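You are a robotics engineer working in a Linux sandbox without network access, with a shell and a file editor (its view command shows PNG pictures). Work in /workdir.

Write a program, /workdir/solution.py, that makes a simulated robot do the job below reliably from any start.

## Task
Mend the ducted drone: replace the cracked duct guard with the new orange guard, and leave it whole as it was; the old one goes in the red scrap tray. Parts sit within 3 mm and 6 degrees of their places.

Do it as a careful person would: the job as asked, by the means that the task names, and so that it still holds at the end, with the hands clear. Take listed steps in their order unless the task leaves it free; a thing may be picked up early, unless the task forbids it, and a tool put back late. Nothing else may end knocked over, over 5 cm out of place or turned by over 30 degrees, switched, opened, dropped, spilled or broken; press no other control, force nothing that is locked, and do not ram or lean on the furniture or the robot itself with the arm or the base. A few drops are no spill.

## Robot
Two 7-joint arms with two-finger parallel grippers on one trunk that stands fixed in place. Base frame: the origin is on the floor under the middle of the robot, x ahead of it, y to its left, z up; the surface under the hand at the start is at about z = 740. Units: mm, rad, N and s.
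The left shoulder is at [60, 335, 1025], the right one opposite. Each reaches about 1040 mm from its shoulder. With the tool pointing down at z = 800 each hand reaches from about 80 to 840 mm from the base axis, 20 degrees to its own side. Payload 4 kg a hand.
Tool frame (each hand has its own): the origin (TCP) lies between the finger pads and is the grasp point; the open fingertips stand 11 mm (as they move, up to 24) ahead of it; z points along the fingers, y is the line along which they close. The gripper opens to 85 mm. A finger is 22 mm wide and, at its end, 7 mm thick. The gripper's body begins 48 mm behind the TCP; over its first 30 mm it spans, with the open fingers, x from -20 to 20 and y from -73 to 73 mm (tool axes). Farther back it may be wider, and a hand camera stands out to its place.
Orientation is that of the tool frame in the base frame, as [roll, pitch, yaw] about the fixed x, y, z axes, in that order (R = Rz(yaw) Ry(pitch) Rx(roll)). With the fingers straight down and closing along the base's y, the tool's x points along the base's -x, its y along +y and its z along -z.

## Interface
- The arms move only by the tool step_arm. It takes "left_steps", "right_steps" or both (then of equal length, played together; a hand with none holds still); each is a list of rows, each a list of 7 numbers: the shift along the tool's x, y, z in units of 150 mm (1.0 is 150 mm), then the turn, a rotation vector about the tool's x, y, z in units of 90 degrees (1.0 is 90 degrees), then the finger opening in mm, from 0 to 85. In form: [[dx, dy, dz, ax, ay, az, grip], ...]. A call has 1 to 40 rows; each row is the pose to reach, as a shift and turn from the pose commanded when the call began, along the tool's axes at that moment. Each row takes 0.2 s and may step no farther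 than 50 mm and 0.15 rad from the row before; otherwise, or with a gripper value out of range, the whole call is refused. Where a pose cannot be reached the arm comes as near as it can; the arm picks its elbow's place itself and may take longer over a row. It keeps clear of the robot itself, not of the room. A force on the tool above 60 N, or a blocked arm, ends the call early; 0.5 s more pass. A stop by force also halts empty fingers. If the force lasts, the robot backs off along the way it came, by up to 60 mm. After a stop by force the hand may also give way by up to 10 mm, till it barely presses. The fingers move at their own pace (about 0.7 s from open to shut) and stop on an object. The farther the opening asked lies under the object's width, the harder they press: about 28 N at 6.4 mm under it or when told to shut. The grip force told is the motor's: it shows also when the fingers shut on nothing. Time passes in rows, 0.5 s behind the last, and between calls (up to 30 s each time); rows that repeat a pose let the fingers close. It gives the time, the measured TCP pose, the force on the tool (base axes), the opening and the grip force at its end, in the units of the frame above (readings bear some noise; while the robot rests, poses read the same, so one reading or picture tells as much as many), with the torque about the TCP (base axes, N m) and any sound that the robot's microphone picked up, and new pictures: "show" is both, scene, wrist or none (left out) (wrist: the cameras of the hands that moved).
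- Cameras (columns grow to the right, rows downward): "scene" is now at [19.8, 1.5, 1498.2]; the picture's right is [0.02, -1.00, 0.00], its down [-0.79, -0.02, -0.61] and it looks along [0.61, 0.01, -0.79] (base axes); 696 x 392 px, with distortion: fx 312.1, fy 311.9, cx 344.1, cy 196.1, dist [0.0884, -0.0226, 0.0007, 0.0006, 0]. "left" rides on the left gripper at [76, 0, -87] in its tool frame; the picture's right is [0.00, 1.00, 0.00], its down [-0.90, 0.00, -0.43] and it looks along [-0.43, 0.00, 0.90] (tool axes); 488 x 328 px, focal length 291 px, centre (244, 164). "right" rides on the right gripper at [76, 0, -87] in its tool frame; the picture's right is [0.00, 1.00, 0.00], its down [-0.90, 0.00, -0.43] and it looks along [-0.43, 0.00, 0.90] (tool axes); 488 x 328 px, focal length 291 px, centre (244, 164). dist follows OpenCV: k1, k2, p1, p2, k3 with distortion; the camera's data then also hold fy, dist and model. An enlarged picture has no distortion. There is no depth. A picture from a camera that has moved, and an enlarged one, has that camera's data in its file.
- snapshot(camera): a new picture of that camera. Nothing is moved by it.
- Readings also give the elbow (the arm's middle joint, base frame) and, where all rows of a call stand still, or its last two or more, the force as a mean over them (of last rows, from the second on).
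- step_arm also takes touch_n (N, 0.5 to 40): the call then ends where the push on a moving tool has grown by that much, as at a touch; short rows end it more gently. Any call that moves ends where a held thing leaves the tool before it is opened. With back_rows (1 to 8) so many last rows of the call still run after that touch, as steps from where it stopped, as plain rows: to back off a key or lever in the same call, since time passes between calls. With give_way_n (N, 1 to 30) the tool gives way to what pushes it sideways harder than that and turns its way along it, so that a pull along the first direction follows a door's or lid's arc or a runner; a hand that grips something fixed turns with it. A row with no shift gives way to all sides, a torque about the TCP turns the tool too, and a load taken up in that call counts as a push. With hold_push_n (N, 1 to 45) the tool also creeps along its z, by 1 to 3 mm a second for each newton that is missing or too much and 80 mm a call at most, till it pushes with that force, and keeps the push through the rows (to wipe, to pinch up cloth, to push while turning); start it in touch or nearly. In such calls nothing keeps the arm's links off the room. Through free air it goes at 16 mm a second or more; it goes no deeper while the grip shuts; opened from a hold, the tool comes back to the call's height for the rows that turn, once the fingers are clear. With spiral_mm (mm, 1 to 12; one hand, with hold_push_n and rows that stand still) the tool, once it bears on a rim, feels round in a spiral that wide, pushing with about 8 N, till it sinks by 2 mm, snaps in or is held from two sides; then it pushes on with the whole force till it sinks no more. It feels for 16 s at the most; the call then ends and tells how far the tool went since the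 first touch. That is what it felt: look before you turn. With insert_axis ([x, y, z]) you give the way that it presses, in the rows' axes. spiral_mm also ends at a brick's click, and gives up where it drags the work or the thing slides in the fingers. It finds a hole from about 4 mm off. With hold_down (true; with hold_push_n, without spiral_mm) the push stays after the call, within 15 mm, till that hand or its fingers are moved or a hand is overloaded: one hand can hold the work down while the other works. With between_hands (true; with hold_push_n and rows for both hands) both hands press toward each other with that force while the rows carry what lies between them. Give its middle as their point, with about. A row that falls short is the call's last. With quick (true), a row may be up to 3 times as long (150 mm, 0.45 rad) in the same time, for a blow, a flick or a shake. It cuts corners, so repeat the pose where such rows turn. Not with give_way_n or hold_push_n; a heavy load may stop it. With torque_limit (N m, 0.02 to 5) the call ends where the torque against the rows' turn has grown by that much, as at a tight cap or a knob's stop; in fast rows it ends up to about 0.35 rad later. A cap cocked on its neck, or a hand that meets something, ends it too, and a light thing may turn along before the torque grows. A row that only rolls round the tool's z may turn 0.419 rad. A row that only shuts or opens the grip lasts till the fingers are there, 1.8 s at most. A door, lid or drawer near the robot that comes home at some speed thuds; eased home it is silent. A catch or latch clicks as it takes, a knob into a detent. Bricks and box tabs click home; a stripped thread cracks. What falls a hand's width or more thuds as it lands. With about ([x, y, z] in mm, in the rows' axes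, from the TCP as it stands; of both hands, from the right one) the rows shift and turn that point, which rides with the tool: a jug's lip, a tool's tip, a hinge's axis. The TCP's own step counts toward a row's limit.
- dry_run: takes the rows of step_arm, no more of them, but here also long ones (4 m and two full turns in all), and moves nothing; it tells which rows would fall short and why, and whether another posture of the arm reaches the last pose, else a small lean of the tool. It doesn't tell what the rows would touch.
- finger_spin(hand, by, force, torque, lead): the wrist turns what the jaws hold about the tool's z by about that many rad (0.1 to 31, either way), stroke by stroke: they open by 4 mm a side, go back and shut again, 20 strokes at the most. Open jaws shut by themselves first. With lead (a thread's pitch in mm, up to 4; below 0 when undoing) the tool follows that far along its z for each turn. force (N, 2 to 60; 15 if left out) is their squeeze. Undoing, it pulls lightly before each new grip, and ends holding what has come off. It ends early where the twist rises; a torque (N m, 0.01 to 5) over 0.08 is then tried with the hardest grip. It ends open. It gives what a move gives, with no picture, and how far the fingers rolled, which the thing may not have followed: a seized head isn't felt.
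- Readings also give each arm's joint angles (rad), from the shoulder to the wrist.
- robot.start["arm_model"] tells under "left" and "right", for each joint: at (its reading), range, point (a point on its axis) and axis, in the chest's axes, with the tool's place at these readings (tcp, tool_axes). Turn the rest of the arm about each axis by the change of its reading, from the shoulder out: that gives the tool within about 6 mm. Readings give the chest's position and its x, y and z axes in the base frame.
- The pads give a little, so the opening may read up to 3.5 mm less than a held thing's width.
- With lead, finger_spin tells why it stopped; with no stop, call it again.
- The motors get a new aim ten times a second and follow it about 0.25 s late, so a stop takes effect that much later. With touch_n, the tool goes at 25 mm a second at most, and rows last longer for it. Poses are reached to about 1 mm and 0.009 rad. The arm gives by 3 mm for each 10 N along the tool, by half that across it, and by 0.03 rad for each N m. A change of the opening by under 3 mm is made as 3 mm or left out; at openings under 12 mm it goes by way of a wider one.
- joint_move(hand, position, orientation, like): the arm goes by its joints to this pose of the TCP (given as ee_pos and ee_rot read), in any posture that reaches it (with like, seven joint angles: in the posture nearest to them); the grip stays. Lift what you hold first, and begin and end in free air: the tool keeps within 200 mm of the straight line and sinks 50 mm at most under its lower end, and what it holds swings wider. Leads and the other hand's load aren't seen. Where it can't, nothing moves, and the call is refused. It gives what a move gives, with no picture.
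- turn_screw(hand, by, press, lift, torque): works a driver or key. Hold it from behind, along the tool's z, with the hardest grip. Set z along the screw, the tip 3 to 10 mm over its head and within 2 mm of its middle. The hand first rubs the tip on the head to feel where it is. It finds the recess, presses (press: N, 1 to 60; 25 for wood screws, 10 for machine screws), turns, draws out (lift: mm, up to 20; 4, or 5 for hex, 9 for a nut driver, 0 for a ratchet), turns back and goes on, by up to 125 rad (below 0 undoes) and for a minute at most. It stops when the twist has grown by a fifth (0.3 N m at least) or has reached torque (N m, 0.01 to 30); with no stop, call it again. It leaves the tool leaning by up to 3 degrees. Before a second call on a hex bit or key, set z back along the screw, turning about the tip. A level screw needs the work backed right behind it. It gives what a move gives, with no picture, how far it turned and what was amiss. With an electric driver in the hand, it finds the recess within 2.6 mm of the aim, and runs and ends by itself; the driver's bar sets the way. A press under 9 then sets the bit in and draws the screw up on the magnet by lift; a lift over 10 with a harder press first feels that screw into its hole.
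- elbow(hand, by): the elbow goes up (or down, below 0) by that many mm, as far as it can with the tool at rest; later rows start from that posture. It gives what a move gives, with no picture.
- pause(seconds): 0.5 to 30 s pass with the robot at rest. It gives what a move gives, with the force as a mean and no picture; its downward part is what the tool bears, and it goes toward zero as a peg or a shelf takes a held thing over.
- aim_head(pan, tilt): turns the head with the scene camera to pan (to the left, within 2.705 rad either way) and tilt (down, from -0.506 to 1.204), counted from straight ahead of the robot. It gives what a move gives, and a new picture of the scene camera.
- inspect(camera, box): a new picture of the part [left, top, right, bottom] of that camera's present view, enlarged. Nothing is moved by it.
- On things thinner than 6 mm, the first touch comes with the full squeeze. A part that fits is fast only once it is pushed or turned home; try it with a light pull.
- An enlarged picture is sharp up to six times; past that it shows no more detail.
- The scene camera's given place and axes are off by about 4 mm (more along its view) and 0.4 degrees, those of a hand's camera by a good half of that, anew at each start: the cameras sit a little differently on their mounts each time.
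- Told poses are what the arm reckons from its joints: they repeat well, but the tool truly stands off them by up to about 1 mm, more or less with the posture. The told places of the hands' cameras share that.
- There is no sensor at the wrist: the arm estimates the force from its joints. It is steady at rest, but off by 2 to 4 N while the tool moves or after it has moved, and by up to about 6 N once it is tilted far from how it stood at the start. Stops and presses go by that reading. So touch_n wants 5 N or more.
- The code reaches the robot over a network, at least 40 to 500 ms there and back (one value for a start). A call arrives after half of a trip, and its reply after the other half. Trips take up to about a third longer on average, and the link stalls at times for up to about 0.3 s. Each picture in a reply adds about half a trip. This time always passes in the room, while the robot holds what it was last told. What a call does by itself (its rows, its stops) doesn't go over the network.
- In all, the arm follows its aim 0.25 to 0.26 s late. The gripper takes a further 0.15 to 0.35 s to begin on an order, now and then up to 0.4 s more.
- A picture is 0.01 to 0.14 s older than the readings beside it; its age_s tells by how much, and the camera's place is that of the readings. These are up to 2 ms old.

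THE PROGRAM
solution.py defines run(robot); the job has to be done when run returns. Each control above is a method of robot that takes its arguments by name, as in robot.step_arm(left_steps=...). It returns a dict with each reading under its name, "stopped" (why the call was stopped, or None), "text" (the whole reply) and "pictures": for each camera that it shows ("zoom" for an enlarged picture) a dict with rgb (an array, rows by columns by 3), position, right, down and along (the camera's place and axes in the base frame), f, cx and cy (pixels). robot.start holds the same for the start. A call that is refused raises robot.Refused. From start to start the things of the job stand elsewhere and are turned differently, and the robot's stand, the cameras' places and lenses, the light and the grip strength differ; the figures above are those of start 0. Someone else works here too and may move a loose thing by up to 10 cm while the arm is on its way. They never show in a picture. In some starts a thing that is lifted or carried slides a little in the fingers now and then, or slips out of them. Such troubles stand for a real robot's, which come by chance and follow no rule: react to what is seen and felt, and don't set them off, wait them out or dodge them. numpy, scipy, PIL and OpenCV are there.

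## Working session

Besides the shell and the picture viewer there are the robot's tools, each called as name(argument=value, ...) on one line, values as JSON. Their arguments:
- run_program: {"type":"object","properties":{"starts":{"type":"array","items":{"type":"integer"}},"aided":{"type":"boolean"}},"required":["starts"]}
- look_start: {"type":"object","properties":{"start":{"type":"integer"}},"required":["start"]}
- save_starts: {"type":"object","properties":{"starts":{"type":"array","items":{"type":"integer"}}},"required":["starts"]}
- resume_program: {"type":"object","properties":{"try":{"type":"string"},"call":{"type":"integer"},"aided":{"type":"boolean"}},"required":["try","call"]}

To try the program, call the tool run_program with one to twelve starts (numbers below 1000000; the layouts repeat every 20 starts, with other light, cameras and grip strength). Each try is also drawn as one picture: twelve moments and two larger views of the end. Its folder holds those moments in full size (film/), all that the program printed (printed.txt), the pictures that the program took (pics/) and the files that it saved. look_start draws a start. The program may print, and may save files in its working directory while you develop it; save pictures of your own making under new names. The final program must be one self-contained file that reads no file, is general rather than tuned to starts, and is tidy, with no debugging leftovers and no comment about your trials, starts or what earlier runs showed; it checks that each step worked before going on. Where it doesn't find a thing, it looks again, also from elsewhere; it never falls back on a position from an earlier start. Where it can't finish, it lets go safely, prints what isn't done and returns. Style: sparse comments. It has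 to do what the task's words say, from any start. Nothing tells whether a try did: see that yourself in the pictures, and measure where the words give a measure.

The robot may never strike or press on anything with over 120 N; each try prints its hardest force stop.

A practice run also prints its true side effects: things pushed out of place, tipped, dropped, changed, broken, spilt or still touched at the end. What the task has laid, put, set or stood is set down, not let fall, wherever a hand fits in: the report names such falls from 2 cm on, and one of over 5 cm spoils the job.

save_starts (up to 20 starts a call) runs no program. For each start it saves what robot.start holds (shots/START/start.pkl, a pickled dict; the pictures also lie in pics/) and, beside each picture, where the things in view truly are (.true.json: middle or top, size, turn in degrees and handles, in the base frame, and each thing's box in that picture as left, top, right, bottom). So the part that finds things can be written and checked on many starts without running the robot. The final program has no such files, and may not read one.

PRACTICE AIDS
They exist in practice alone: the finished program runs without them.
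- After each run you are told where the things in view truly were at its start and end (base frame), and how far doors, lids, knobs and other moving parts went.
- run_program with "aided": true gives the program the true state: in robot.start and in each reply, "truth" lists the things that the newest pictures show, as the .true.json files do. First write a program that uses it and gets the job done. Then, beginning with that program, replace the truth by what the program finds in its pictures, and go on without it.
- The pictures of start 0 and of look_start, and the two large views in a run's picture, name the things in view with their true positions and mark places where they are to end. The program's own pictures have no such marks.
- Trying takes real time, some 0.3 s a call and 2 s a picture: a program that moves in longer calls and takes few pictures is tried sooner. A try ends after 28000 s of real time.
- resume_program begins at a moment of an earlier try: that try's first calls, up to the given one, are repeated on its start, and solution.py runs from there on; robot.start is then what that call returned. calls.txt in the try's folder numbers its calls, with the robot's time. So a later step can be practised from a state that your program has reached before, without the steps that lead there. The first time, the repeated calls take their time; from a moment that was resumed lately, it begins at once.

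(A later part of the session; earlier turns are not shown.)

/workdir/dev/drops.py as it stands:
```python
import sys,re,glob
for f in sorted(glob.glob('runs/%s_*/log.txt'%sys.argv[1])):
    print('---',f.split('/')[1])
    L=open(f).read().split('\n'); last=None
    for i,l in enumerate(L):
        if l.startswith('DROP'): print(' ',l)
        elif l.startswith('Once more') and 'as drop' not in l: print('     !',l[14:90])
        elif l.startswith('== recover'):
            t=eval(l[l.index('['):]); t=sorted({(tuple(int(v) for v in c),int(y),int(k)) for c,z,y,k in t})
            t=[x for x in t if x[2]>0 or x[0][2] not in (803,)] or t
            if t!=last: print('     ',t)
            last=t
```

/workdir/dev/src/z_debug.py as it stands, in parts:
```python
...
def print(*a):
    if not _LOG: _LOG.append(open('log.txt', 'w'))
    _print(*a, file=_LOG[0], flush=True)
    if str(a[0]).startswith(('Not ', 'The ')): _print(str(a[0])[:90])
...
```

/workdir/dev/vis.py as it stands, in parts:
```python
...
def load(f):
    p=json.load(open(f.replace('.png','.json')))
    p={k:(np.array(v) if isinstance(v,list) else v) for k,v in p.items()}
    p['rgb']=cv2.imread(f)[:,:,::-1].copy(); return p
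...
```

run_program(starts=[66,67,68,69,70,71,72,73,74,75,76,77], aided=true)

```text
start 66: the program ran to its end; ended at 407 s after 265 calls; force stops 0; side effects: none; picture: runs/029_start66/film.png
truly, at the start (base frame, mm): orange guard middle [591.0, 291.0, 760.0], turned 137.0 degrees; green propeller middle [615.0, -12.0, 803.0], turned -90.0 degrees; white propeller middle [615.0, 78.0, 803.0], turned -90.0 degrees; green propeller middle [525.0, 78.0, 803.0], turned -90.0 degrees; white propeller middle [525.0, -12.0, 803.0], turned -90.0 degrees; blue camera canopy middle [570.0, 40.0, 815.0], turned -90.0 degrees; cracked duct guard middle [570.0, 40.0, 793.0], turned -90.0 degrees; red scrap tray top [575.0, -210.0, 752.0], turned -90.0 degrees; red scrap tray middle [575.0, -210.0, 759.0], turned -90.0 degrees; ducted drone middle [570.0, 40.0, 778.0], turned -90.0 degrees; beige repair board middle [605.0, 40.0, 744.0], turned -90.0 degrees
truly, at the end (base frame, mm): orange guard middle [571.0, 39.0, 793.0], turned 0.0 degrees; green propeller middle [616.0, -12.0, 803.0], turned -89.0 degrees; white propeller middle [616.0, 78.0, 803.0], turned -90.0 degrees; green propeller middle [526.0, 78.0, 803.0], turned -90.0 degrees; white propeller middle [526.0, -12.0, 803.0], turned -90.0 degrees; blue camera canopy middle [571.0, 40.0, 815.0], turned -90.0 degrees; cracked duct guard middle [577.0, -209.0, 764.0], turned -90.0 degrees; red scrap tray top [575.0, -210.0, 752.0], turned -90.0 degrees; red scrap tray middle [575.0, -210.0, 759.0], turned -90.0 degrees; green swab tube middle [425.0, 755.0, 780.0], turned -90.0 degrees; ducted drone middle [571.0, 40.0, 778.0], turned -90.0 degrees

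start 67: the program ran to its end; ended at 379 s after 242 calls; force stops 0; side effects: none; picture: runs/029_start67/film.png
truly, at the start (base frame, mm): orange guard middle [549.0, 249.0, 760.0], turned 139.0 degrees; green propeller middle [615.0, -62.0, 803.0], turned -90.0 degrees; white propeller middle [615.0, 28.0, 803.0], turned -90.0 degrees; green propeller middle [525.0, 28.0, 803.0], turned -90.0 degrees; white propeller middle [525.0, -62.0, 803.0], turned -90.0 degrees; blue camera canopy middle [570.0, -10.0, 815.0], turned -90.0 degrees; cracked duct guard middle [570.0, -10.0, 793.0], turned -90.0 degrees; red scrap tray top [575.0, -260.0, 752.0], turned -90.0 degrees; red scrap tray middle [575.0, -260.0, 759.0], turned -90.0 degrees; ducted drone middle [570.0, -10.0, 778.0], turned -90.0 degrees; beige repair board middle [605.0, -10.0, 744.0], turned -90.0 degrees; drone leaflet middle [901.0, 41.0, 873.0], turned -95.0 degrees
truly, at the end (base frame, mm): orange guard middle [571.0, -10.0, 793.0], turned 90.0 degrees; green propeller middle [616.0, -61.0, 803.0], turned -90.0 degrees; white propeller middle [616.0, 29.0, 803.0], turned -90.0 degrees; green propeller middle [526.0, 29.0, 803.0], turned -90.0 degrees; white propeller middle [526.0, -61.0, 803.0], turned -90.0 degrees; blue camera canopy middle [571.0, -9.0, 815.0], turned -90.0 degrees; cracked duct guard middle [577.0, -260.0, 764.0], turned -90.0 degrees; red scrap tray top [575.0, -260.0, 752.0], turned -90.0 degrees; red scrap tray middle [575.0, -260.0, 759.0], turned -90.0 degrees; green swab tube middle [425.0, 705.0, 780.0], turned -90.0 degrees; blue spray bottle middle [425.0, 770.0, 787.0], turned -90.0 degrees

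start 68: the program ran to its end; ended at 467 s after 253 calls; force stops 0; side effects: none; picture: runs/029_start68/film.png
truly, at the start (base frame, mm): orange guard middle [519.0, 364.0, 760.0], turned -121.0 degrees; green propeller middle [615.0, -12.0, 803.0], turned -90.0 degrees; white propeller middle [615.0, 78.0, 803.0], turned -90.0 degrees; green propeller middle [525.0, 78.0, 803.0], turned -90.0 degrees; white propeller middle [525.0, -12.0, 803.0], turned -90.0 degrees; blue camera canopy middle [570.0, 40.0, 815.0], turned -90.0 degrees; cracked duct guard middle [570.0, 40.0, 793.0], turned -90.0 degrees; red scrap tray top [575.0, -210.0, 752.0], turned -90.0 degrees; ducted drone middle [570.0, 40.0, 778.0], turned -90.0 degrees; beige repair board middle [605.0, 40.0, 744.0], turned -90.0 degrees; red scrap tray middle [575.0, -210.0, 759.0], turned -90.0 degrees
truly, at the end (base frame, mm): orange guard middle [571.0, 39.0, 793.0], turned 180.0 degrees; green propeller middle [616.0, -12.0, 803.0], turned -90.0 degrees; white propeller middle [616.0, 78.0, 803.0], turned -89.0 degrees; green propeller middle [526.0, 78.0, 803.0], turned -90.0 degrees; white propeller middle [526.0, -12.0, 803.0], turned -90.0 degrees; blue camera canopy middle [571.0, 40.0, 815.0], turned -90.0 degrees; cracked duct guard middle [577.0, -210.0, 764.0], turned -90.0 degrees; red scrap tray top [575.0, -210.0, 752.0], turned -90.0 degrees; red scrap tray middle [575.0, -210.0, 759.0], turned -90.0 degrees; green swab tube middle [425.0, 755.0, 780.0], turned -90.0 degrees

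start 69: the program ran to its end; ended at 357 s after 243 calls; force stops 0; side effects: none; picture: runs/029_start69/film.png
truly, at the start (base frame, mm): orange guard middle [597.0, 242.0, 760.0], turned -45.0 degrees; green propeller middle [615.0, -62.0, 803.0], turned -90.0 degrees; white propeller middle [615.0, 28.0, 803.0], turned -90.0 degrees; green propeller middle [525.0, 28.0, 803.0], turned -90.0 degrees; white propeller middle [525.0, -62.0, 803.0], turned -90.0 degrees; blue camera canopy middle [570.0, -10.0, 815.0], turned -90.0 degrees; cracked duct guard middle [570.0, -10.0, 793.0], turned -90.0 degrees; red scrap tray top [575.0, -260.0, 752.0], turned -90.0 degrees; red scrap tray middle [575.0, -260.0, 759.0], turned -90.0 degrees; ducted drone middle [570.0, -10.0, 778.0], turned -90.0 degrees; beige repair board middle [605.0, -10.0, 744.0], turned -90.0 degrees
truly, at the end (base frame, mm): orange guard middle [571.0, -10.0, 793.0], turned -90.0 degrees; green propeller middle [616.0, -62.0, 803.0], turned -90.0 degrees; white propeller middle [615.0, 28.0, 803.0], turned -90.0 degrees; green propeller middle [525.0, 28.0, 803.0], turned -90.0 degrees; white propeller middle [525.0, -62.0, 803.0], turned -90.0 degrees; blue camera canopy middle [570.0, -10.0, 815.0], turned -89.0 degrees; cracked duct guard middle [576.0, -259.0, 764.0], turned -90.0 degrees; red scrap tray top [575.0, -260.0, 752.0], turned -90.0 degrees; red scrap tray middle [575.0, -260.0, 759.0], turned -90.0 degrees; green swab tube middle [425.0, 705.0, 780.0], turned -90.0 degrees; blue spray bottle middle [425.0, 770.0, 787.0], turned -90.0 degrees
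Not sure: the canopy is not seen squarely on its seat.

start 70: the program ran to its end; ended at 434 s after 258 calls; force stops 0; side effects: none; picture: runs/029_start70/film.png
truly, at the start (base frame, mm): orange guard middle [624.0, 266.0, 760.0], turned 77.0 degrees; green propeller middle [715.0, 38.0, 803.0], turned -90.0 degrees; white propeller middle [715.0, 128.0, 803.0], turned -90.0 degrees; green propeller middle [625.0, 128.0, 803.0], turned -90.0 degrees; white propeller middle [625.0, 38.0, 803.0], turned -90.0 degrees; blue camera canopy middle [670.0, 90.0, 815.0], turned -90.0 degrees; cracked duct guard middle [670.0, 90.0, 793.0], turned -90.0 degrees; red scrap tray top [675.0, -160.0, 752.0], turned -90.0 degrees; red scrap tray middle [675.0, -160.0, 759.0], turned -90.0 degrees; ducted drone middle [670.0, 90.0, 778.0], turned -90.0 degrees
truly, at the end (base frame, mm): orange guard middle [671.0, 89.0, 793.0], turned 90.0 degrees; green propeller middle [716.0, 37.0, 803.0], turned -90.0 degrees; white propeller middle [716.0, 127.0, 803.0], turned -90.0 degrees; green propeller middle [626.0, 128.0, 803.0], turned -90.0 degrees; white propeller middle [626.0, 38.0, 803.0], turned -90.0 degrees; blue camera canopy middle [671.0, 89.0, 815.0], turned -89.0 degrees; cracked duct guard middle [677.0, -160.0, 764.0], turned -90.0 degrees; red scrap tray top [675.0, -160.0, 752.0], turned -90.0 degrees; red scrap tray middle [675.0, -160.0, 759.0], turned -90.0 degrees

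start 71: the program ran to its end; ended at 372 s after 241 calls; force stops 0; side effects: none; picture: runs/029_start71/film.png
truly, at the start (base frame, mm): orange guard middle [564.0, 201.0, 760.0], turned -143.0 degrees; green propeller middle [665.0, -112.0, 803.0], turned -90.0 degrees; white propeller middle [665.0, -22.0, 803.0], turned -90.0 degrees; green propeller middle [575.0, -22.0, 803.0], turned -90.0 degrees; white propeller middle [575.0, -112.0, 803.0], turned -90.0 degrees; blue camera canopy middle [620.0, -60.0, 815.0], turned -90.0 degrees; cracked duct guard middle [620.0, -60.0, 793.0], turned -90.0 degrees; red scrap tray top [625.0, -310.0, 752.0], turned -90.0 degrees; red scrap tray middle [625.0, -310.0, 759.0], turned -90.0 degrees; ducted drone middle [620.0, -60.0, 778.0], turned -90.0 degrees; beige repair board middle [655.0, -60.0, 744.0], turned -90.0 degrees
truly, at the end (base frame, mm): orange guard middle [621.0, -59.0, 793.0], turned 180.0 degrees; green propeller middle [666.0, -111.0, 803.0], turned -90.0 degrees; white propeller middle [666.0, -21.0, 803.0], turned -91.0 degrees; green propeller middle [576.0, -21.0, 803.0], turned -90.0 degrees; white propeller middle [576.0, -111.0, 803.0], turned -90.0 degrees; blue camera canopy middle [621.0, -59.0, 815.0], turned -90.0 degrees; cracked duct guard middle [627.0, -309.0, 764.0], turned -90.0 degrees; red scrap tray top [625.0, -310.0, 752.0], turned -90.0 degrees; red scrap tray middle [625.0, -310.0, 759.0], turned -90.0 degrees; green swab tube middle [475.0, 655.0, 780.0], turned -90.0 degrees; blue spray bottle middle [475.0, 720.0, 787.0], turned -90.0 degrees

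start 72: the program ran to its end; ended at 462 s after 294 calls; force stops 0; side effects: none; picture: runs/029_start72/film.png
truly, at the start (base frame, mm): orange guard middle [598.0, 270.0, 760.0], turned 170.0 degrees; green propeller middle [665.0, -112.0, 803.0], turned -90.0 degrees; white propeller middle [665.0, -22.0, 803.0], turned -90.0 degrees; green propeller middle [575.0, -22.0, 803.0], turned -90.0 degrees; white propeller middle [575.0, -112.0, 803.0], turned -90.0 degrees; blue camera canopy middle [620.0, -60.0, 815.0], turned -90.0 degrees; cracked duct guard middle [620.0, -60.0, 793.0], turned -90.0 degrees; red scrap tray top [625.0, -310.0, 752.0], turned -90.0 degrees; red scrap tray middle [625.0, -310.0, 759.0], turned -90.0 degrees; ducted drone middle [620.0, -60.0, 778.0], turned -90.0 degrees; beige repair board middle [655.0, -60.0, 744.0], turned -90.0 degrees
truly, at the end (base frame, mm): orange guard middle [621.0, -60.0, 793.0], turned 180.0 degrees; green propeller middle [666.0, -111.0, 803.0], turned -90.0 degrees; white propeller middle [666.0, -21.0, 803.0], turned -90.0 degrees; green propeller middle [576.0, -21.0, 803.0], turned -90.0 degrees; white propeller middle [576.0, -111.0, 803.0], turned -91.0 degrees; blue camera canopy middle [621.0, -59.0, 815.0], turned -89.0 degrees; cracked duct guard middle [627.0, -309.0, 764.0], turned -90.0 degrees; red scrap tray top [625.0, -310.0, 752.0], turned -90.0 degrees; red scrap tray middle [625.0, -310.0, 759.0], turned -90.0 degrees; green swab tube middle [475.0, 655.0, 780.0], turned -90.0 degrees; blue spray bottle middle [475.0, 720.0, 787.0], turned -90.0 degrees
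Not sure: the canopy is not seen squarely on its seat.

start 73: the program ran to its end; ended at 404 s after 255 calls; force stops 0; side effects: none; picture: runs/029_start73/film.png
truly, at the start (base frame, mm): orange guard middle [530.0, 287.0, 760.0], turned -112.0 degrees; green propeller middle [615.0, -62.0, 803.0], turned -90.0 degrees; white propeller middle [615.0, 28.0, 803.0], turned -90.0 degrees; green propeller middle [525.0, 28.0, 803.0], turned -90.0 degrees; white propeller middle [525.0, -62.0, 803.0], turned -90.0 degrees; blue camera canopy middle [570.0, -10.0, 815.0], turned -90.0 degrees; cracked duct guard middle [570.0, -10.0, 793.0], turned -90.0 degrees; red scrap tray top [575.0, -260.0, 752.0], turned -90.0 degrees; red scrap tray middle [575.0, -260.0, 759.0], turned -90.0 degrees; ducted drone middle [570.0, -10.0, 778.0], turned -90.0 degrees; beige repair board middle [605.0, -10.0, 744.0], turned -90.0 degrees; drone leaflet middle [906.0, -29.0, 873.0], turned -88.0 degrees
truly, at the end (base frame, mm): orange guard middle [571.0, -10.0, 793.0], turned 180.0 degrees; green propeller middle [616.0, -61.0, 803.0], turned -90.0 degrees; white propeller middle [616.0, 29.0, 803.0], turned -90.0 degrees; green propeller middle [526.0, 29.0, 803.0], turned -90.0 degrees; white propeller middle [526.0, -61.0, 803.0], turned -90.0 degrees; blue camera canopy middle [571.0, -9.0, 815.0], turned -90.0 degrees; cracked duct guard middle [575.0, -259.0, 764.0], turned -90.0 degrees; red scrap tray top [575.0, -260.0, 752.0], turned -90.0 degrees; red scrap tray middle [575.0, -260.0, 759.0], turned -90.0 degrees; green swab tube middle [425.0, 705.0, 780.0], turned -90.0 degrees

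start 74: the program ran to its end; ended at 391 s after 244 calls; force stops 0; side effects: none; picture: runs/029_start74/film.png
truly, at the start (base frame, mm): orange guard middle [624.0, 287.0, 760.0], turned 76.0 degrees; green propeller middle [615.0, -62.0, 803.0], turned -90.0 degrees; white propeller middle [615.0, 28.0, 803.0], turned -90.0 degrees; green propeller middle [525.0, 28.0, 803.0], turned -90.0 degrees; white propeller middle [525.0, -62.0, 803.0], turned -90.0 degrees; blue camera canopy middle [570.0, -10.0, 815.0], turned -90.0 degrees; cracked duct guard middle [570.0, -10.0, 793.0], turned -90.0 degrees; red scrap tray top [575.0, -260.0, 752.0], turned -90.0 degrees; red scrap tray middle [575.0, -260.0, 759.0], turned -90.0 degrees; ducted drone middle [570.0, -10.0, 778.0], turned -90.0 degrees; beige repair board middle [605.0, -10.0, 744.0], turned -90.0 degrees; drone leaflet middle [879.0, 89.0, 873.0], turned -88.0 degrees
truly, at the end (base frame, mm): orange guard middle [571.0, -10.0, 793.0], turned 91.0 degrees; green propeller middle [616.0, -61.0, 803.0], turned -90.0 degrees; white propeller middle [616.0, 29.0, 803.0], turned -90.0 degrees; green propeller middle [526.0, 29.0, 803.0], turned -90.0 degrees; white propeller middle [526.0, -61.0, 803.0], turned -90.0 degrees; blue camera canopy middle [571.0, -10.0, 815.0], turned -90.0 degrees; cracked duct guard middle [578.0, -261.0, 764.0], turned -90.0 degrees; red scrap tray top [575.0, -260.0, 752.0], turned -90.0 degrees; red scrap tray middle [575.0, -260.0, 759.0], turned -90.0 degrees; green swab tube middle [425.0, 705.0, 780.0], turned -90.0 degrees

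start 75: the program ran to its end; ended at 108 s after 48 calls; force stops 0; side effects: none; picture: runs/029_start75/film.png
truly, at the start (base frame, mm): orange guard middle [603.0, 81.0, 760.0], turned -158.0 degrees; green propeller middle [665.0, -162.0, 803.0], turned -90.0 degrees; white propeller middle [665.0, -72.0, 803.0], turned -90.0 degrees; green propeller middle [575.0, -72.0, 803.0], turned -90.0 degrees; white propeller middle [575.0, -162.0, 803.0], turned -90.0 degrees; blue camera canopy middle [620.0, -110.0, 815.0], turned -90.0 degrees; cracked duct guard middle [620.0, -110.0, 793.0], turned -90.0 degrees; red scrap tray top [625.0, -360.0, 752.0], turned -90.0 degrees; red scrap tray middle [625.0, -360.0, 759.0], turned -90.0 degrees; ducted drone middle [620.0, -110.0, 778.0], turned -90.0 degrees; beige repair board middle [655.0, -110.0, 744.0], turned -90.0 degrees
truly, at the end (base frame, mm): orange guard middle [603.0, 81.0, 760.0], turned -158.0 degrees; green propeller middle [665.0, -162.0, 803.0], turned -90.0 degrees; white propeller middle [665.0, -72.0, 803.0], turned -90.0 degrees; green propeller middle [575.0, -72.0, 803.0], turned -90.0 degrees; white propeller middle [575.0, -162.0, 803.0], turned -90.0 degrees; blue camera canopy middle [620.0, -110.0, 815.0], turned -90.0 degrees; cracked duct guard middle [620.0, -110.0, 793.0], turned -90.0 degrees; red scrap tray top [625.0, -360.0, 752.0], turned -90.0 degrees; green swab tube middle [475.0, 605.0, 780.0], turned -90.0 degrees; red scrap tray middle [625.0, -360.0, 759.0], turned -90.0 degrees; blue spray bottle middle [475.0, 670.0, 787.0], turned -90.0 degrees; ducted drone middle [620.0, -110.0, 778.0], turned -90.0 degrees
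Not done, as the drone cannot be made out from close by. Still to do: put the cracked guar

start 76: the program ran to its end; ended at 417 s after 279 calls; force stops 0; side effects: none; picture: runs/029_start76/film.png
truly, at the start (base frame, mm): orange guard middle [577.0, 307.0, 760.0], turned 101.0 degrees; green propeller middle [715.0, -12.0, 803.0], turned -90.0 degrees; white propeller middle [715.0, 78.0, 803.0], turned -90.0 degrees; green propeller middle [625.0, 78.0, 803.0], turned -90.0 degrees; white propeller middle [625.0, -12.0, 803.0], turned -90.0 degrees; blue camera canopy middle [670.0, 40.0, 815.0], turned -90.0 degrees; cracked duct guard middle [670.0, 40.0, 793.0], turned -90.0 degrees; red scrap tray top [675.0, -210.0, 752.0], turned -90.0 degrees; red scrap tray middle [675.0, -210.0, 759.0], turned -90.0 degrees; ducted drone middle [670.0, 40.0, 778.0], turned -90.0 degrees; beige repair board middle [705.0, 40.0, 744.0], turned -90.0 degrees
truly, at the end (base frame, mm): orange guard middle [685.0, 25.0, 793.0], turned 85.0 degrees; green propeller middle [725.0, -31.0, 803.0], turned -96.0 degrees; white propeller middle [733.0, 59.0, 803.0], turned -95.0 degrees; green propeller middle [643.0, 67.0, 803.0], turned -95.0 degrees; white propeller middle [635.0, -22.0, 803.0], turned -95.0 degrees; blue camera canopy middle [685.0, 25.0, 815.0], turned -95.0 degrees; cracked duct guard middle [677.0, -209.0, 764.0], turned -90.0 degrees; red scrap tray top [675.0, -210.0, 752.0], turned -90.0 degrees; red scrap tray middle [675.0, -210.0, 759.0], turned -90.0 degrees

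start 77: the program ran to its end; ended at 460 s after 237 calls; force stops 0; side effects: none; picture: runs/029_start77/film.png
truly, at the start (base frame, mm): orange guard middle [592.0, 240.0, 760.0], turned -4.0 degrees; green propeller middle [665.0, -12.0, 803.0], turned -90.0 degrees; white propeller middle [665.0, 78.0, 803.0], turned -90.0 degrees; green propeller middle [575.0, 78.0, 803.0], turned -90.0 degrees; white propeller middle [575.0, -12.0, 803.0], turned -90.0 degrees; blue camera canopy middle [620.0, 40.0, 815.0], turned -90.0 degrees; cracked duct guard middle [620.0, 40.0, 793.0], turned -90.0 degrees; red scrap tray top [625.0, -210.0, 752.0], turned -90.0 degrees; red scrap tray middle [625.0, -210.0, 759.0], turned -90.0 degrees; ducted drone middle [620.0, 40.0, 778.0], turned -90.0 degrees; beige repair board middle [655.0, 40.0, 744.0], turned -90.0 degrees
truly, at the end (base frame, mm): orange guard middle [622.0, 39.0, 793.0], turned 0.0 degrees; green propeller middle [666.0, -12.0, 803.0], turned -90.0 degrees; white propeller middle [666.0, 78.0, 803.0], turned -90.0 degrees; green propeller middle [576.0, 78.0, 803.0], turned -90.0 degrees; white propeller middle [576.0, -12.0, 803.0], turned -90.0 degrees; blue camera canopy middle [621.0, 40.0, 815.0], turned -90.0 degrees; cracked duct guard middle [627.0, -209.0, 764.0], turned -90.0 degrees; red scrap tray top [625.0, -210.0, 752.0], turned -90.0 degrees; red scrap tray middle [625.0, -210.0, 759.0], turned -90.0 degrees; green swab tube middle [475.0, 755.0, 780.0], turned -90.0 degrees
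```

```bash
cd /workdir && cut -c1-200 runs/029_start75/log.txt | grep -v "^#" | head -50; echo; python dev/drops.py 029 | cut -c1-200
```

```text
   m1 @3 fingers+0 q=0.98 [400.53, 380.33, 999.18, -150.0, 179.75] step=[-1.03, 0.13, 0.63, 0.0, 0.0, 0.0]  (0.2s)
   m2 @6 fingers+0 q=0.96 [400.62, -378.12, 998.06, 150.06, 179.69] step=[0.17, 1.74, 1.63, 0.0, -0.0, -0.0]  (0.1s)
== search drone
   m3 @8 drone+1 q=0.50 [636.09, -104.55, 786.48, 0.2, 0.63] step=[36.09, -104.55, 5.48, 0.33, -0.53, 0.2] TRUE [620.0, -110.0] z=748.0 yaw=-90.0 tilt=0 (2.3s)
== search scrap tray
   m4 @9 scrap tray+0 q=0.00 [600.0, 0.0, 748.0, 0.0, 0.0] step=[0.0, 0.0, 0.0, 0.0, 0.0, 0.0] TRUE [625.0, -360.0] z=748.0 yaw=-90.0 tilt=0 (6.1s)
   m5 @10 scrap tray+0 q=0.36 [647.26, -276.47, 747.09, 0.37, 0.48] step=[47.26, -146.47, -0.91, 0.3, 0.38, 0.37] TRUE [625.0, -360.0] z=748.0 yaw=-90.0 tilt=0 (4.6s)
   m6 @11 scrap tray+0 q=0.00 [600.0, 130.0, 748.0, 0.0, 0.0] step=[0.0, 0.0, 0.0, 0.0, 0.0, 0.0] TRUE [625.0, -360.0] z=748.0 yaw=-90.0 tilt=0 (11.0s)
   m7 @12 scrap tray+0 q=0.00 [330.0, -130.0, 748.0, 0.0, 0.0] step=[0.0, 0.0, 0.0, 0.0, 0.0, 0.0] TRUE [625.0, -360.0] z=748.0 yaw=-90.0 tilt=0 (15.0s)
   m8 @13 scrap tray+0 q=0.00 [330.0, 130.0, 748.0, 0.0, 0.0] step=[0.0, 0.0, 0.0, 0.0, 0.0, 0.0] TRUE [625.0, -360.0] z=748.0 yaw=-90.0 tilt=0 (9.6s)
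   m9 @14 scrap tray+0 q=0.99 [655.08, -363.32, 738.12, 0.12, 0.66] step=[55.08, 36.68, -9.88, 0.15, -0.64, 0.12] TRUE [625.0, -360.0] z=748.0 yaw=-90.0 tilt=0 (14.6s)
== search orange guard
   m10 @15 orange guard+0 q=0.81 [618.31, 86.95, 755.05, 21.78, 0.78] step=[18.31, 86.95, 7.05, -0.01, -0.78, 21.78] TRUE [603.0, 81.0] z=748.0 yaw=-158.0 tilt=0 (12.7s)
== view_from_above right drone 
   m11 @18 drone+1 q=0.18 [622.83, -110.92, 780.92, -0.48, 0.49] step=[-18.06, -5.5, -0.08, -0.01, 0.49, -0.68] TRUE [620.0, -110.0] z=748.0 yaw=-90.0 tilt=0 (1.8s)
== search drone
   m12 @21 drone+1 q=0.50 [635.96, -104.57, 786.55, 0.18, 0.54] step=[-4.91, 0.81, 5.55, 0.24, -0.48, -0.02] TRUE [620.0, -110.0] z=748.0 yaw=-90.0 tilt=0 (13.5s)
   m13 @23 drone+1 q=0.20 [622.87, -110.66, 781.01, -0.47, 0.56] step=[-17.95, -5.22, 0.01, -0.21, 0.51, -0.66] TRUE [620.0, -110.0] z=748.0 yaw=-90.0 tilt=0 (1.0s)
== search drone
   m14 @26 drone+1 q=0.50 [636.02, -104.59, 786.47, 0.17, 0.54] step=[-4.78, 0.82, 5.47, 0.23, -0.49, -0.02] TRUE [620.0, -110.0] z=748.0 yaw=-90.0 tilt=0 (18.0s)
   m15 @28 drone+1 q=0.18 [622.73, -110.7, 780.94, -0.43, 0.41] step=[-18.07, -5.25, -0.06, -0.09, 0.4, -0.6] TRUE [620.0, -110.0] z=748.0 yaw=-90.0 tilt=0 (2.0s)
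== search drone
   m16 @31 drone+1 q=0.50 [635.96, -104.57, 786.53, 0.17, 0.56] step=[-4.83, 0.84, 5.53, 0.24, -0.5, 0.0] TRUE [620.0, -110.0] z=748.0 yaw=-90.0 tilt=0 (7.6s)
   m17 @33 drone+1 q=0.20 [621.99, -110.02, 779.9, -0.93, 0.68] step=[-18.81, -4.58, -1.1, 0.6, 0.33, -1.1] TRUE [620.0, -110.0] z=748.0 yaw=-90.0 tilt=0 (0.7s)
== search drone
   m18 @36 drone+1 q=0.50 [635.97, -104.57, 786.53, 0.18, 0.55] step=[-4.81, 0.83, 5.53, 0.26, -0.49, 0.01] TRUE [620.0, -110.0] z=748.0 yaw=-90.0 tilt=0 (3.6s)
   m19 @38 drone+1 q=0.21 [622.4, -110.4, 779.36, -0.95, 0.55] step=[-18.4, -4.96, -1.64, 0.51, 0.19, -1.12] TRUE [620.0, -110.0] z=748.0 yaw=-90.0 tilt=0 (0.7s)
== search drone
   m20 @41 drone+1 q=0.50 [635.96, -104.57, 786.52, 0.17, 0.54] step=[-4.82, 0.83, 5.52, 0.25, -0.48, -0.01] TRUE [620.0, -110.0] z=748.0 yaw=-90.0 tilt=0 (4.7s)
   m21 @43 drone+1 q=0.20 [622.79, -110.86, 781.17, -0.57, 0.36] step=[-18.0, -5.43, 0.17, -0.13, 0.33, -0.74] TRUE [620.0, -110.0] z=748.0 yaw=-90.0 tilt=0 (0.9s)
== search drone
   m22 @46 drone+1 q=0.50 [635.91, -104.56, 786.58, 0.17, 0.55] step=[-4.86, 0.83, 5.58, 0.24, -0.5, 0.0] TRUE [620.0, -110.0] z=748.0 yaw=-90.0 tilt=0 (4.5s)
!! Trouble in view_from_above : the drone cannot be made out from close by
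Not done, as the drone cannot be made out from close by. Still to do: put the cracked guard in the scrap tray; put the orange guard on.

--- 029_start66
     ! the orange guard slipped out of the fingers
      [((574, 94, 800), 118, 25)]
--- 029_start67
--- 029_start68
--- 029_start69
--- 029_start70
--- 029_start71
--- 029_start72
     ! the canopy slipped out of the fingers
      [((433, -83, 754), -90, 0)]
     ! the fingers did not shut on the canopy
      [((430, -1, 754), -86, 0)]
--- 029_start73
--- 029_start74
--- 029_start75
--- 029_start76
--- 029_start77
```

```bash
cd /workdir && for s in 69 72 66; do echo "-- $s"; grep "canopy+0" runs/029_start$s/log.txt | cut -c1-175; done; python - <<'E'
import pickle
R=pickle.load(open('runs/029_start76/rec.pkl','rb')); last=None
for r in R:
    for x in r['truth']:
        if 'centre' in x and 'ducted drone' in x['name']:
            k=(tuple(x['centre']),x['yaw'])
            if k!=last: print(r['n'],k); last=k
E
```

```text
-- 69
   m10 @16 canopy+0 q=0.83 [567.86, -10.61, 802.87, 0.65, 0.09] step=[-0.97, 0.13, 2.74, -0.01, -0.08, 0.64] TRUE [570.0, -10.0] z=801.0 yaw=-90.0 tilt=0 (1.6s)
   m20 @18 canopy+0 q=0.76 [568.35, -10.55, 802.33, 0.08, 0.02] step=[-0.69, 0.0, 1.76, 0.1, -0.02, -0.57] TRUE [570.0, -10.0] z=801.0 yaw=-90.0 tilt=0 (0.6s)
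   m21 @29 canopy+0 q=0.83 [388.9, -15.36, 763.05, 0.27, 0.25] step=[-1.03, -0.38, 1.99, -0.14, -0.38, 0.22] TRUE [389.0, -14.0] z=764.0 yaw=-90.0 tilt=0 (0.7s)
   m22 @34 canopy+0 q=0.79 [388.17, -14.93, 739.26, 0.97, 0.53] step=[-0.23, 0.32, 0.21, -0.36, -0.39, 0.19] TRUE [389.0, -14.0] z=740.0 yaw=-89.0 tilt=0 (0.8s)
   m68 @214 canopy+0 q=0.75 [388.19, -14.83, 739.25, 0.86, 0.4] step=[0.02, 0.09, -0.01, 0.05, -0.4, -0.11] TRUE [389.0, -14.0] z=740.0 yaw=-89.0 tilt=0 (0.4s)
   m69 @222 canopy+0 q=0.82 [569.45, -11.23, 819.86, 0.26, 0.51] step=[0.04, -0.55, -0.31, -0.5, 0.5, 0.49] TRUE [571.0, -11.0] z=820.0 yaw=-90.0 tilt=0 (0.2s)
   m71 @227 canopy+0 q=0.88 [569.43, -10.28, 802.5, 0.68, 0.37] step=[0.08, 0.16, -0.14, 0.17, -0.18, 0.09] TRUE [570.0, -9.0] z=803.0 yaw=-89.0 tilt=1 (0.2s)
   m81 @236 canopy+0 q=0.77 [568.64, -10.64, 802.92, 0.88, 0.11] step=[-0.91, 0.04, 2.9, 0.02, -0.15, 0.12] TRUE [570.0, -10.0] z=801.0 yaw=-89.0 tilt=0 (0.2s)
   m84 @238 canopy+0 q=0.79 [568.19, -10.44, 803.25, 0.78, 0.23] step=[-1.17, 0.11, 3.24, 0.08, -0.0, 0.07] TRUE [570.0, -10.0] z=801.0 yaw=-89.0 tilt=0 (0.2s)
   m87 @240 canopy+0 q=0.82 [568.55, -10.52, 803.08, 1.34, 0.08] step=[-0.86, 0.08, 2.61, 0.05, 0.07, 0.59] TRUE [570.0, -10.0] z=801.0 yaw=-89.0 tilt=0 (0.1s)
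-- 72
   m14 @20 canopy+0 q=0.79 [618.07, -59.97, 802.81, 0.23, 0.1] step=[-1.06, 0.06, 2.47, -0.08, -0.04, 0.24] TRUE [620.0, -60.0] z=801.0 yaw=-90.0 tilt=0 (1.1s)
   m24 @22 canopy+0 q=0.77 [618.44, -60.08, 802.12, 0.07, 0.26] step=[-0.54, -0.01, 1.52, -0.06, -0.18, -0.15] TRUE [620.0, -60.0] z=801.0 yaw=-90.0 tilt=0 (0.5s)
   m25 @31 canopy+0 q=0.82 [432.55, -84.31, 763.51, -0.03, 0.12] step=[-0.8, -0.56, 1.5, -0.15, -0.33, 0.1] TRUE [433.0, -84.0] z=764.0 yaw=-90.0 tilt=0 (0.2s)
   m26 @36 canopy+0 q=0.78 [431.83, -83.27, 739.46, -0.14, 0.66] step=[0.05, 0.04, -0.25, 0.21, -0.63, -0.12] TRUE [433.0, -83.0] z=740.0 yaw=-90.0 tilt=0 (0.4s)
   m72 @224 canopy+0 q=0.77 [432.06, -82.97, 739.65, -0.12, 0.58] step=[0.23, 0.31, 0.19, -0.04, -0.58, 0.03] TRUE [433.0, -83.0] z=740.0 yaw=-90.0 tilt=0 (0.2s)
   m73 @238 canopy+0 q=0.85 [433.41, -83.89, 736.63, 178.39, 1.55] step=[1.57, -0.71, -30.38, 1.04, 1.15, 178.39] TRUE [433.0, -83.0] z=740.0 yaw=-90.0 tilt=0 (4.8s)
   m74 @238 canopy+0 q=0.76 [433.88, -83.81, 735.6, -93.32, 5.86] step=[-0.45, -0.11, -1.03, -3.26, 4.23, -2.0] TRUE [433.0, -83.0] z=740.0 yaw=-90.0 tilt=0 (0.5s)
   m75 @238 canopy+0 q=0.79 [433.4, -83.89, 736.66, -0.84, 1.81] step=[0.01, -0.0, 0.04, -0.22, 0.47, 0.76] TRUE [433.0, -83.0] z=740.0 yaw=-90.0 tilt=0 (0.5s)
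   m76 @238 canopy+0 q=0.75 [434.09, -83.93, 734.78, 92.39, 5.86] step=[-0.64, -0.02, -1.86, 2.19, 3.76, 4.21] TRUE [433.0, -83.0] z=740.0 yaw=-90.0 tilt=0 (0.5s)
   m77 @242 canopy+0 q=0.89 [432.56, -83.89, 739.57, 179.87, 1.22] step=[0.85, 0.02, 2.94, -1.12, 0.07, 1.5] TRUE [433.0, -83.0] z=740.0 yaw=-90.0 tilt=0 (1.8s)
   m78 @242 canopy+0 q=0.77 [432.54, -83.89, 739.63, -90.22, 1.19] step=[0.01, 0.0, 0.06, -0.03, -0.04, -0.09] TRUE [433.0, -83.0] z=740.0 yaw=-90.0 tilt=0 (0.9s)
   m79 @242 canopy+0 q=0.92 [432.55, -83.89, 739.5, -0.26, 0.97] step=[0.01, 0.0, -0.08, 0.02, -0.25, -0.12] TRUE [433.0, -83.0] z=740.0 yaw=-90.0 tilt=0 (0.8s)
   m80 @242 canopy+0 q=0.77 [432.55, -83.89, 739.66, 89.83, 1.22] step=[0.01, 0.0, 0.09, 0.05, 0.01, -0.03] TRUE [433.0, -83.0] z=740.0 yaw=-90.0 tilt=0 (0.9s)
   m81 @245 canopy+0 q=0.99 [432.27, -83.91, 739.41, -0.06, 0.92] step=[-0.28, -0.02, -0.08, -0.32, 0.08, 0.2] TRUE [433.0, -83.0] z=740.0 yaw=-90.0 tilt=0 (1.0s)
   m82 @255 canopy+0 q=1.02 [430.54, -1.1, 738.08, -177.24, 1.11] step=[-1.79, 82.74, -28.92, 0.07, 1.11, -177.24] TRUE [430.0, -1.0] z=740.0 yaw=-86.0 tilt=0 (4.3s)
   m83 @255 canopy+0 q=0.98 [430.56, -1.06, 738.08, -87.76, 1.27] step=[-0.03, -0.04, -0.0, -0.07, 0.16, -0.52] TRUE [430.0, -1.0] z=740.0 yaw=-86.0 tilt=0 (0.6s)
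   m84 @255 canopy+0 q=0.97 [430.62, -1.05, 737.84, 2.61, 1.45] step=[-0.08, -0.05, -0.24, -0.07, 0.34, -0.15] TRUE [430.0, -1.0] z=740.0 yaw=-86.0 tilt=0 (0.9s)
   m85 @255 canopy+0 q=0.75 [431.09, -0.89, 734.94, 88.56, 4.24] step=[-0.5, -0.19, -3.15, 4.23, -1.58, -4.23] TRUE [430.0, -1.0] z=740.0 yaw=-86.0 tilt=0 (0.5s)
   m86 @259 canopy+0 q=0.91 [429.82, -1.56, 739.19, -176.3, 1.21] step=[0.74, 0.42, 1.11, -0.09, 0.1, 0.94] TRUE [430.0, -1.0] z=740.0 yaw=-86.0 tilt=0 (2.1s)
   m87 @259 canopy+0 q=0.80 [429.83, -1.56, 739.19, -86.44, 1.19] step=[-0.01, 0.0, -0.0, 0.04, -0.02, -0.14] TRUE [430.0, -1.0] z=740.0 yaw=-86.0 tilt=0 (0.9s)
   m88 @259 canopy+0 q=0.92 [429.81, -1.56, 739.13, 3.63, 0.91] step=[0.01, 0.0, -0.06, 0.04, -0.3, -0.07] TRUE [430.0, -1.0] z=740.0 yaw=-86.0 tilt=0 (1.0s)
   m89 @259 canopy+0 q=0.72 [430.0, -1.52, 738.51, 93.59, 4.51] step=[-0.17, -0.02, -0.69, 0.22, 3.3, -0.09] TRUE [430.0, -1.0] z=740.0 yaw=-86.0 tilt=0 (1.0s)
   m90 @262 canopy+0 q=0.97 [429.7, -1.63, 739.4, 3.64, 0.91] step=[-0.11, -0.07, 0.28, -0.35, 0.07, 0.01] TRUE [430.0, -1.0] z=740.0 yaw=-86.0 tilt=0 (1.0s)
   m91 @269 canopy+0 q=0.84 [429.98, -1.64, 761.0, 3.44, 0.59] step=[-0.57, 0.23, -0.09, -0.54, 0.28, 0.08] TRUE [430.0, -1.0] z=762.0 yaw=-86.0 tilt=0 (0.1s)
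   m92 @272 canopy+0 q=0.82 [618.82, -60.56, 820.4, 0.15, 0.46] step=[0.55, -0.08, -0.02, -0.29, 0.53, 0.19] TRUE [620.0, -60.0] z=821.0 yaw=-89.0 tilt=1 (0.2s)
   m94 @275 canopy+0 q=0.89 [619.43, -60.16, 803.22, 0.05, 0.23] step=[-0.04, 0.07, -0.41, 0.04, -0.3, 0.1] TRUE [620.0, -60.0] z=803.0 yaw=-89.0 tilt=0 (0.1s)
   m104 @287 canopy+0 q=0.76 [618.56, -58.76, 803.29, 0.94, 0.2] step=[-1.01, 0.04, 2.92, 0.03, -0.01, 0.57] TRUE [621.0, -59.0] z=801.0 yaw=-89.0 tilt=0 (0.2s)
   m107 @289 canopy+0 q=0.77 [618.51, -59.86, 803.55, 0.62, 0.32] step=[-1.19, 0.1, 3.15, -0.22, 0.14, 0.33] TRUE [621.0, -59.0] z=801.0 yaw=-89.0 tilt=0 (0.2s)
   m110 @291 canopy+0 q=0.77 [619.0, -59.86, 802.96, 0.8, 0.2] step=[-0.73, 0.02, 2.25, -0.07, -0.12, 0.55] TRUE [621.0, -59.0] z=801.0 yaw=-89.0 tilt=0 (0.2s)
-- 66
   m10 @16 canopy+0 q=0.81 [569.63, 40.17, 802.55, -0.25, 0.52] step=[-0.86, -0.05, 2.46, 0.31, -0.07, -0.3] TRUE [570.0, 40.0] z=801.0 yaw=-90.0 tilt=0 (1.9s)
   m20 @18 canopy+0 q=0.73 [569.85, 40.17, 802.18, 0.13, 0.49] step=[-0.62, 0.0, 1.52, 0.16, -0.11, 0.37] TRUE [570.0, 40.0] z=801.0 yaw=-90.0 tilt=0 (0.6s)
   m21 @26 canopy+0 q=0.78 [396.36, 53.22, 763.32, -0.1, 0.48] step=[-0.78, 0.46, 1.45, 0.54, -0.47, -0.28] TRUE [396.0, 53.0] z=764.0 yaw=-90.0 tilt=1 (0.2s)
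   m22 @31 canopy+0 q=0.79 [395.73, 53.58, 739.4, -0.97, 0.72] step=[0.04, 0.44, -0.43, -0.18, -0.7, -0.52] TRUE [395.0, 54.0] z=740.0 yaw=-91.0 tilt=0 (0.7s)
   m75 @234 canopy+0 q=0.77 [395.66, 53.64, 739.27, -0.98, 0.77] step=[-0.07, 0.06, -0.13, -0.11, -0.77, -0.01] TRUE [395.0, 54.0] z=740.0 yaw=-91.0 tilt=0 (0.2s)
   m76 @243 canopy+0 q=0.77 [570.42, 39.15, 819.41, 0.16, 1.01] step=[-0.59, -0.76, 0.86, -0.12, 0.94, -0.24] TRUE [570.0, 39.0] z=821.0 yaw=-90.0 tilt=1 (0.1s)
   m78 @250 canopy+0 q=0.82 [570.68, 40.23, 803.61, -0.21, 0.99] step=[0.65, 0.46, -1.29, -0.49, -0.57, 0.38] TRUE [570.0, 40.0] z=804.0 yaw=-90.0 tilt=0 (0.2s)
   m88 @262 canopy+0 q=0.73 [570.52, 40.12, 801.46, -0.06, 0.57] step=[-0.57, 0.04, 1.2, 0.31, -0.1, 0.12] TRUE [571.0, 40.0] z=801.0 yaw=-90.0 tilt=0 (0.1s)
1 ((670.0, 40.0, 778.0), -90.0)
52 ((684.0, 26.0, 778.0), -95.0)
65 ((684.0, 25.0, 778.0), -95.0)
81 ((685.0, 25.0, 778.0), -95.0)
```

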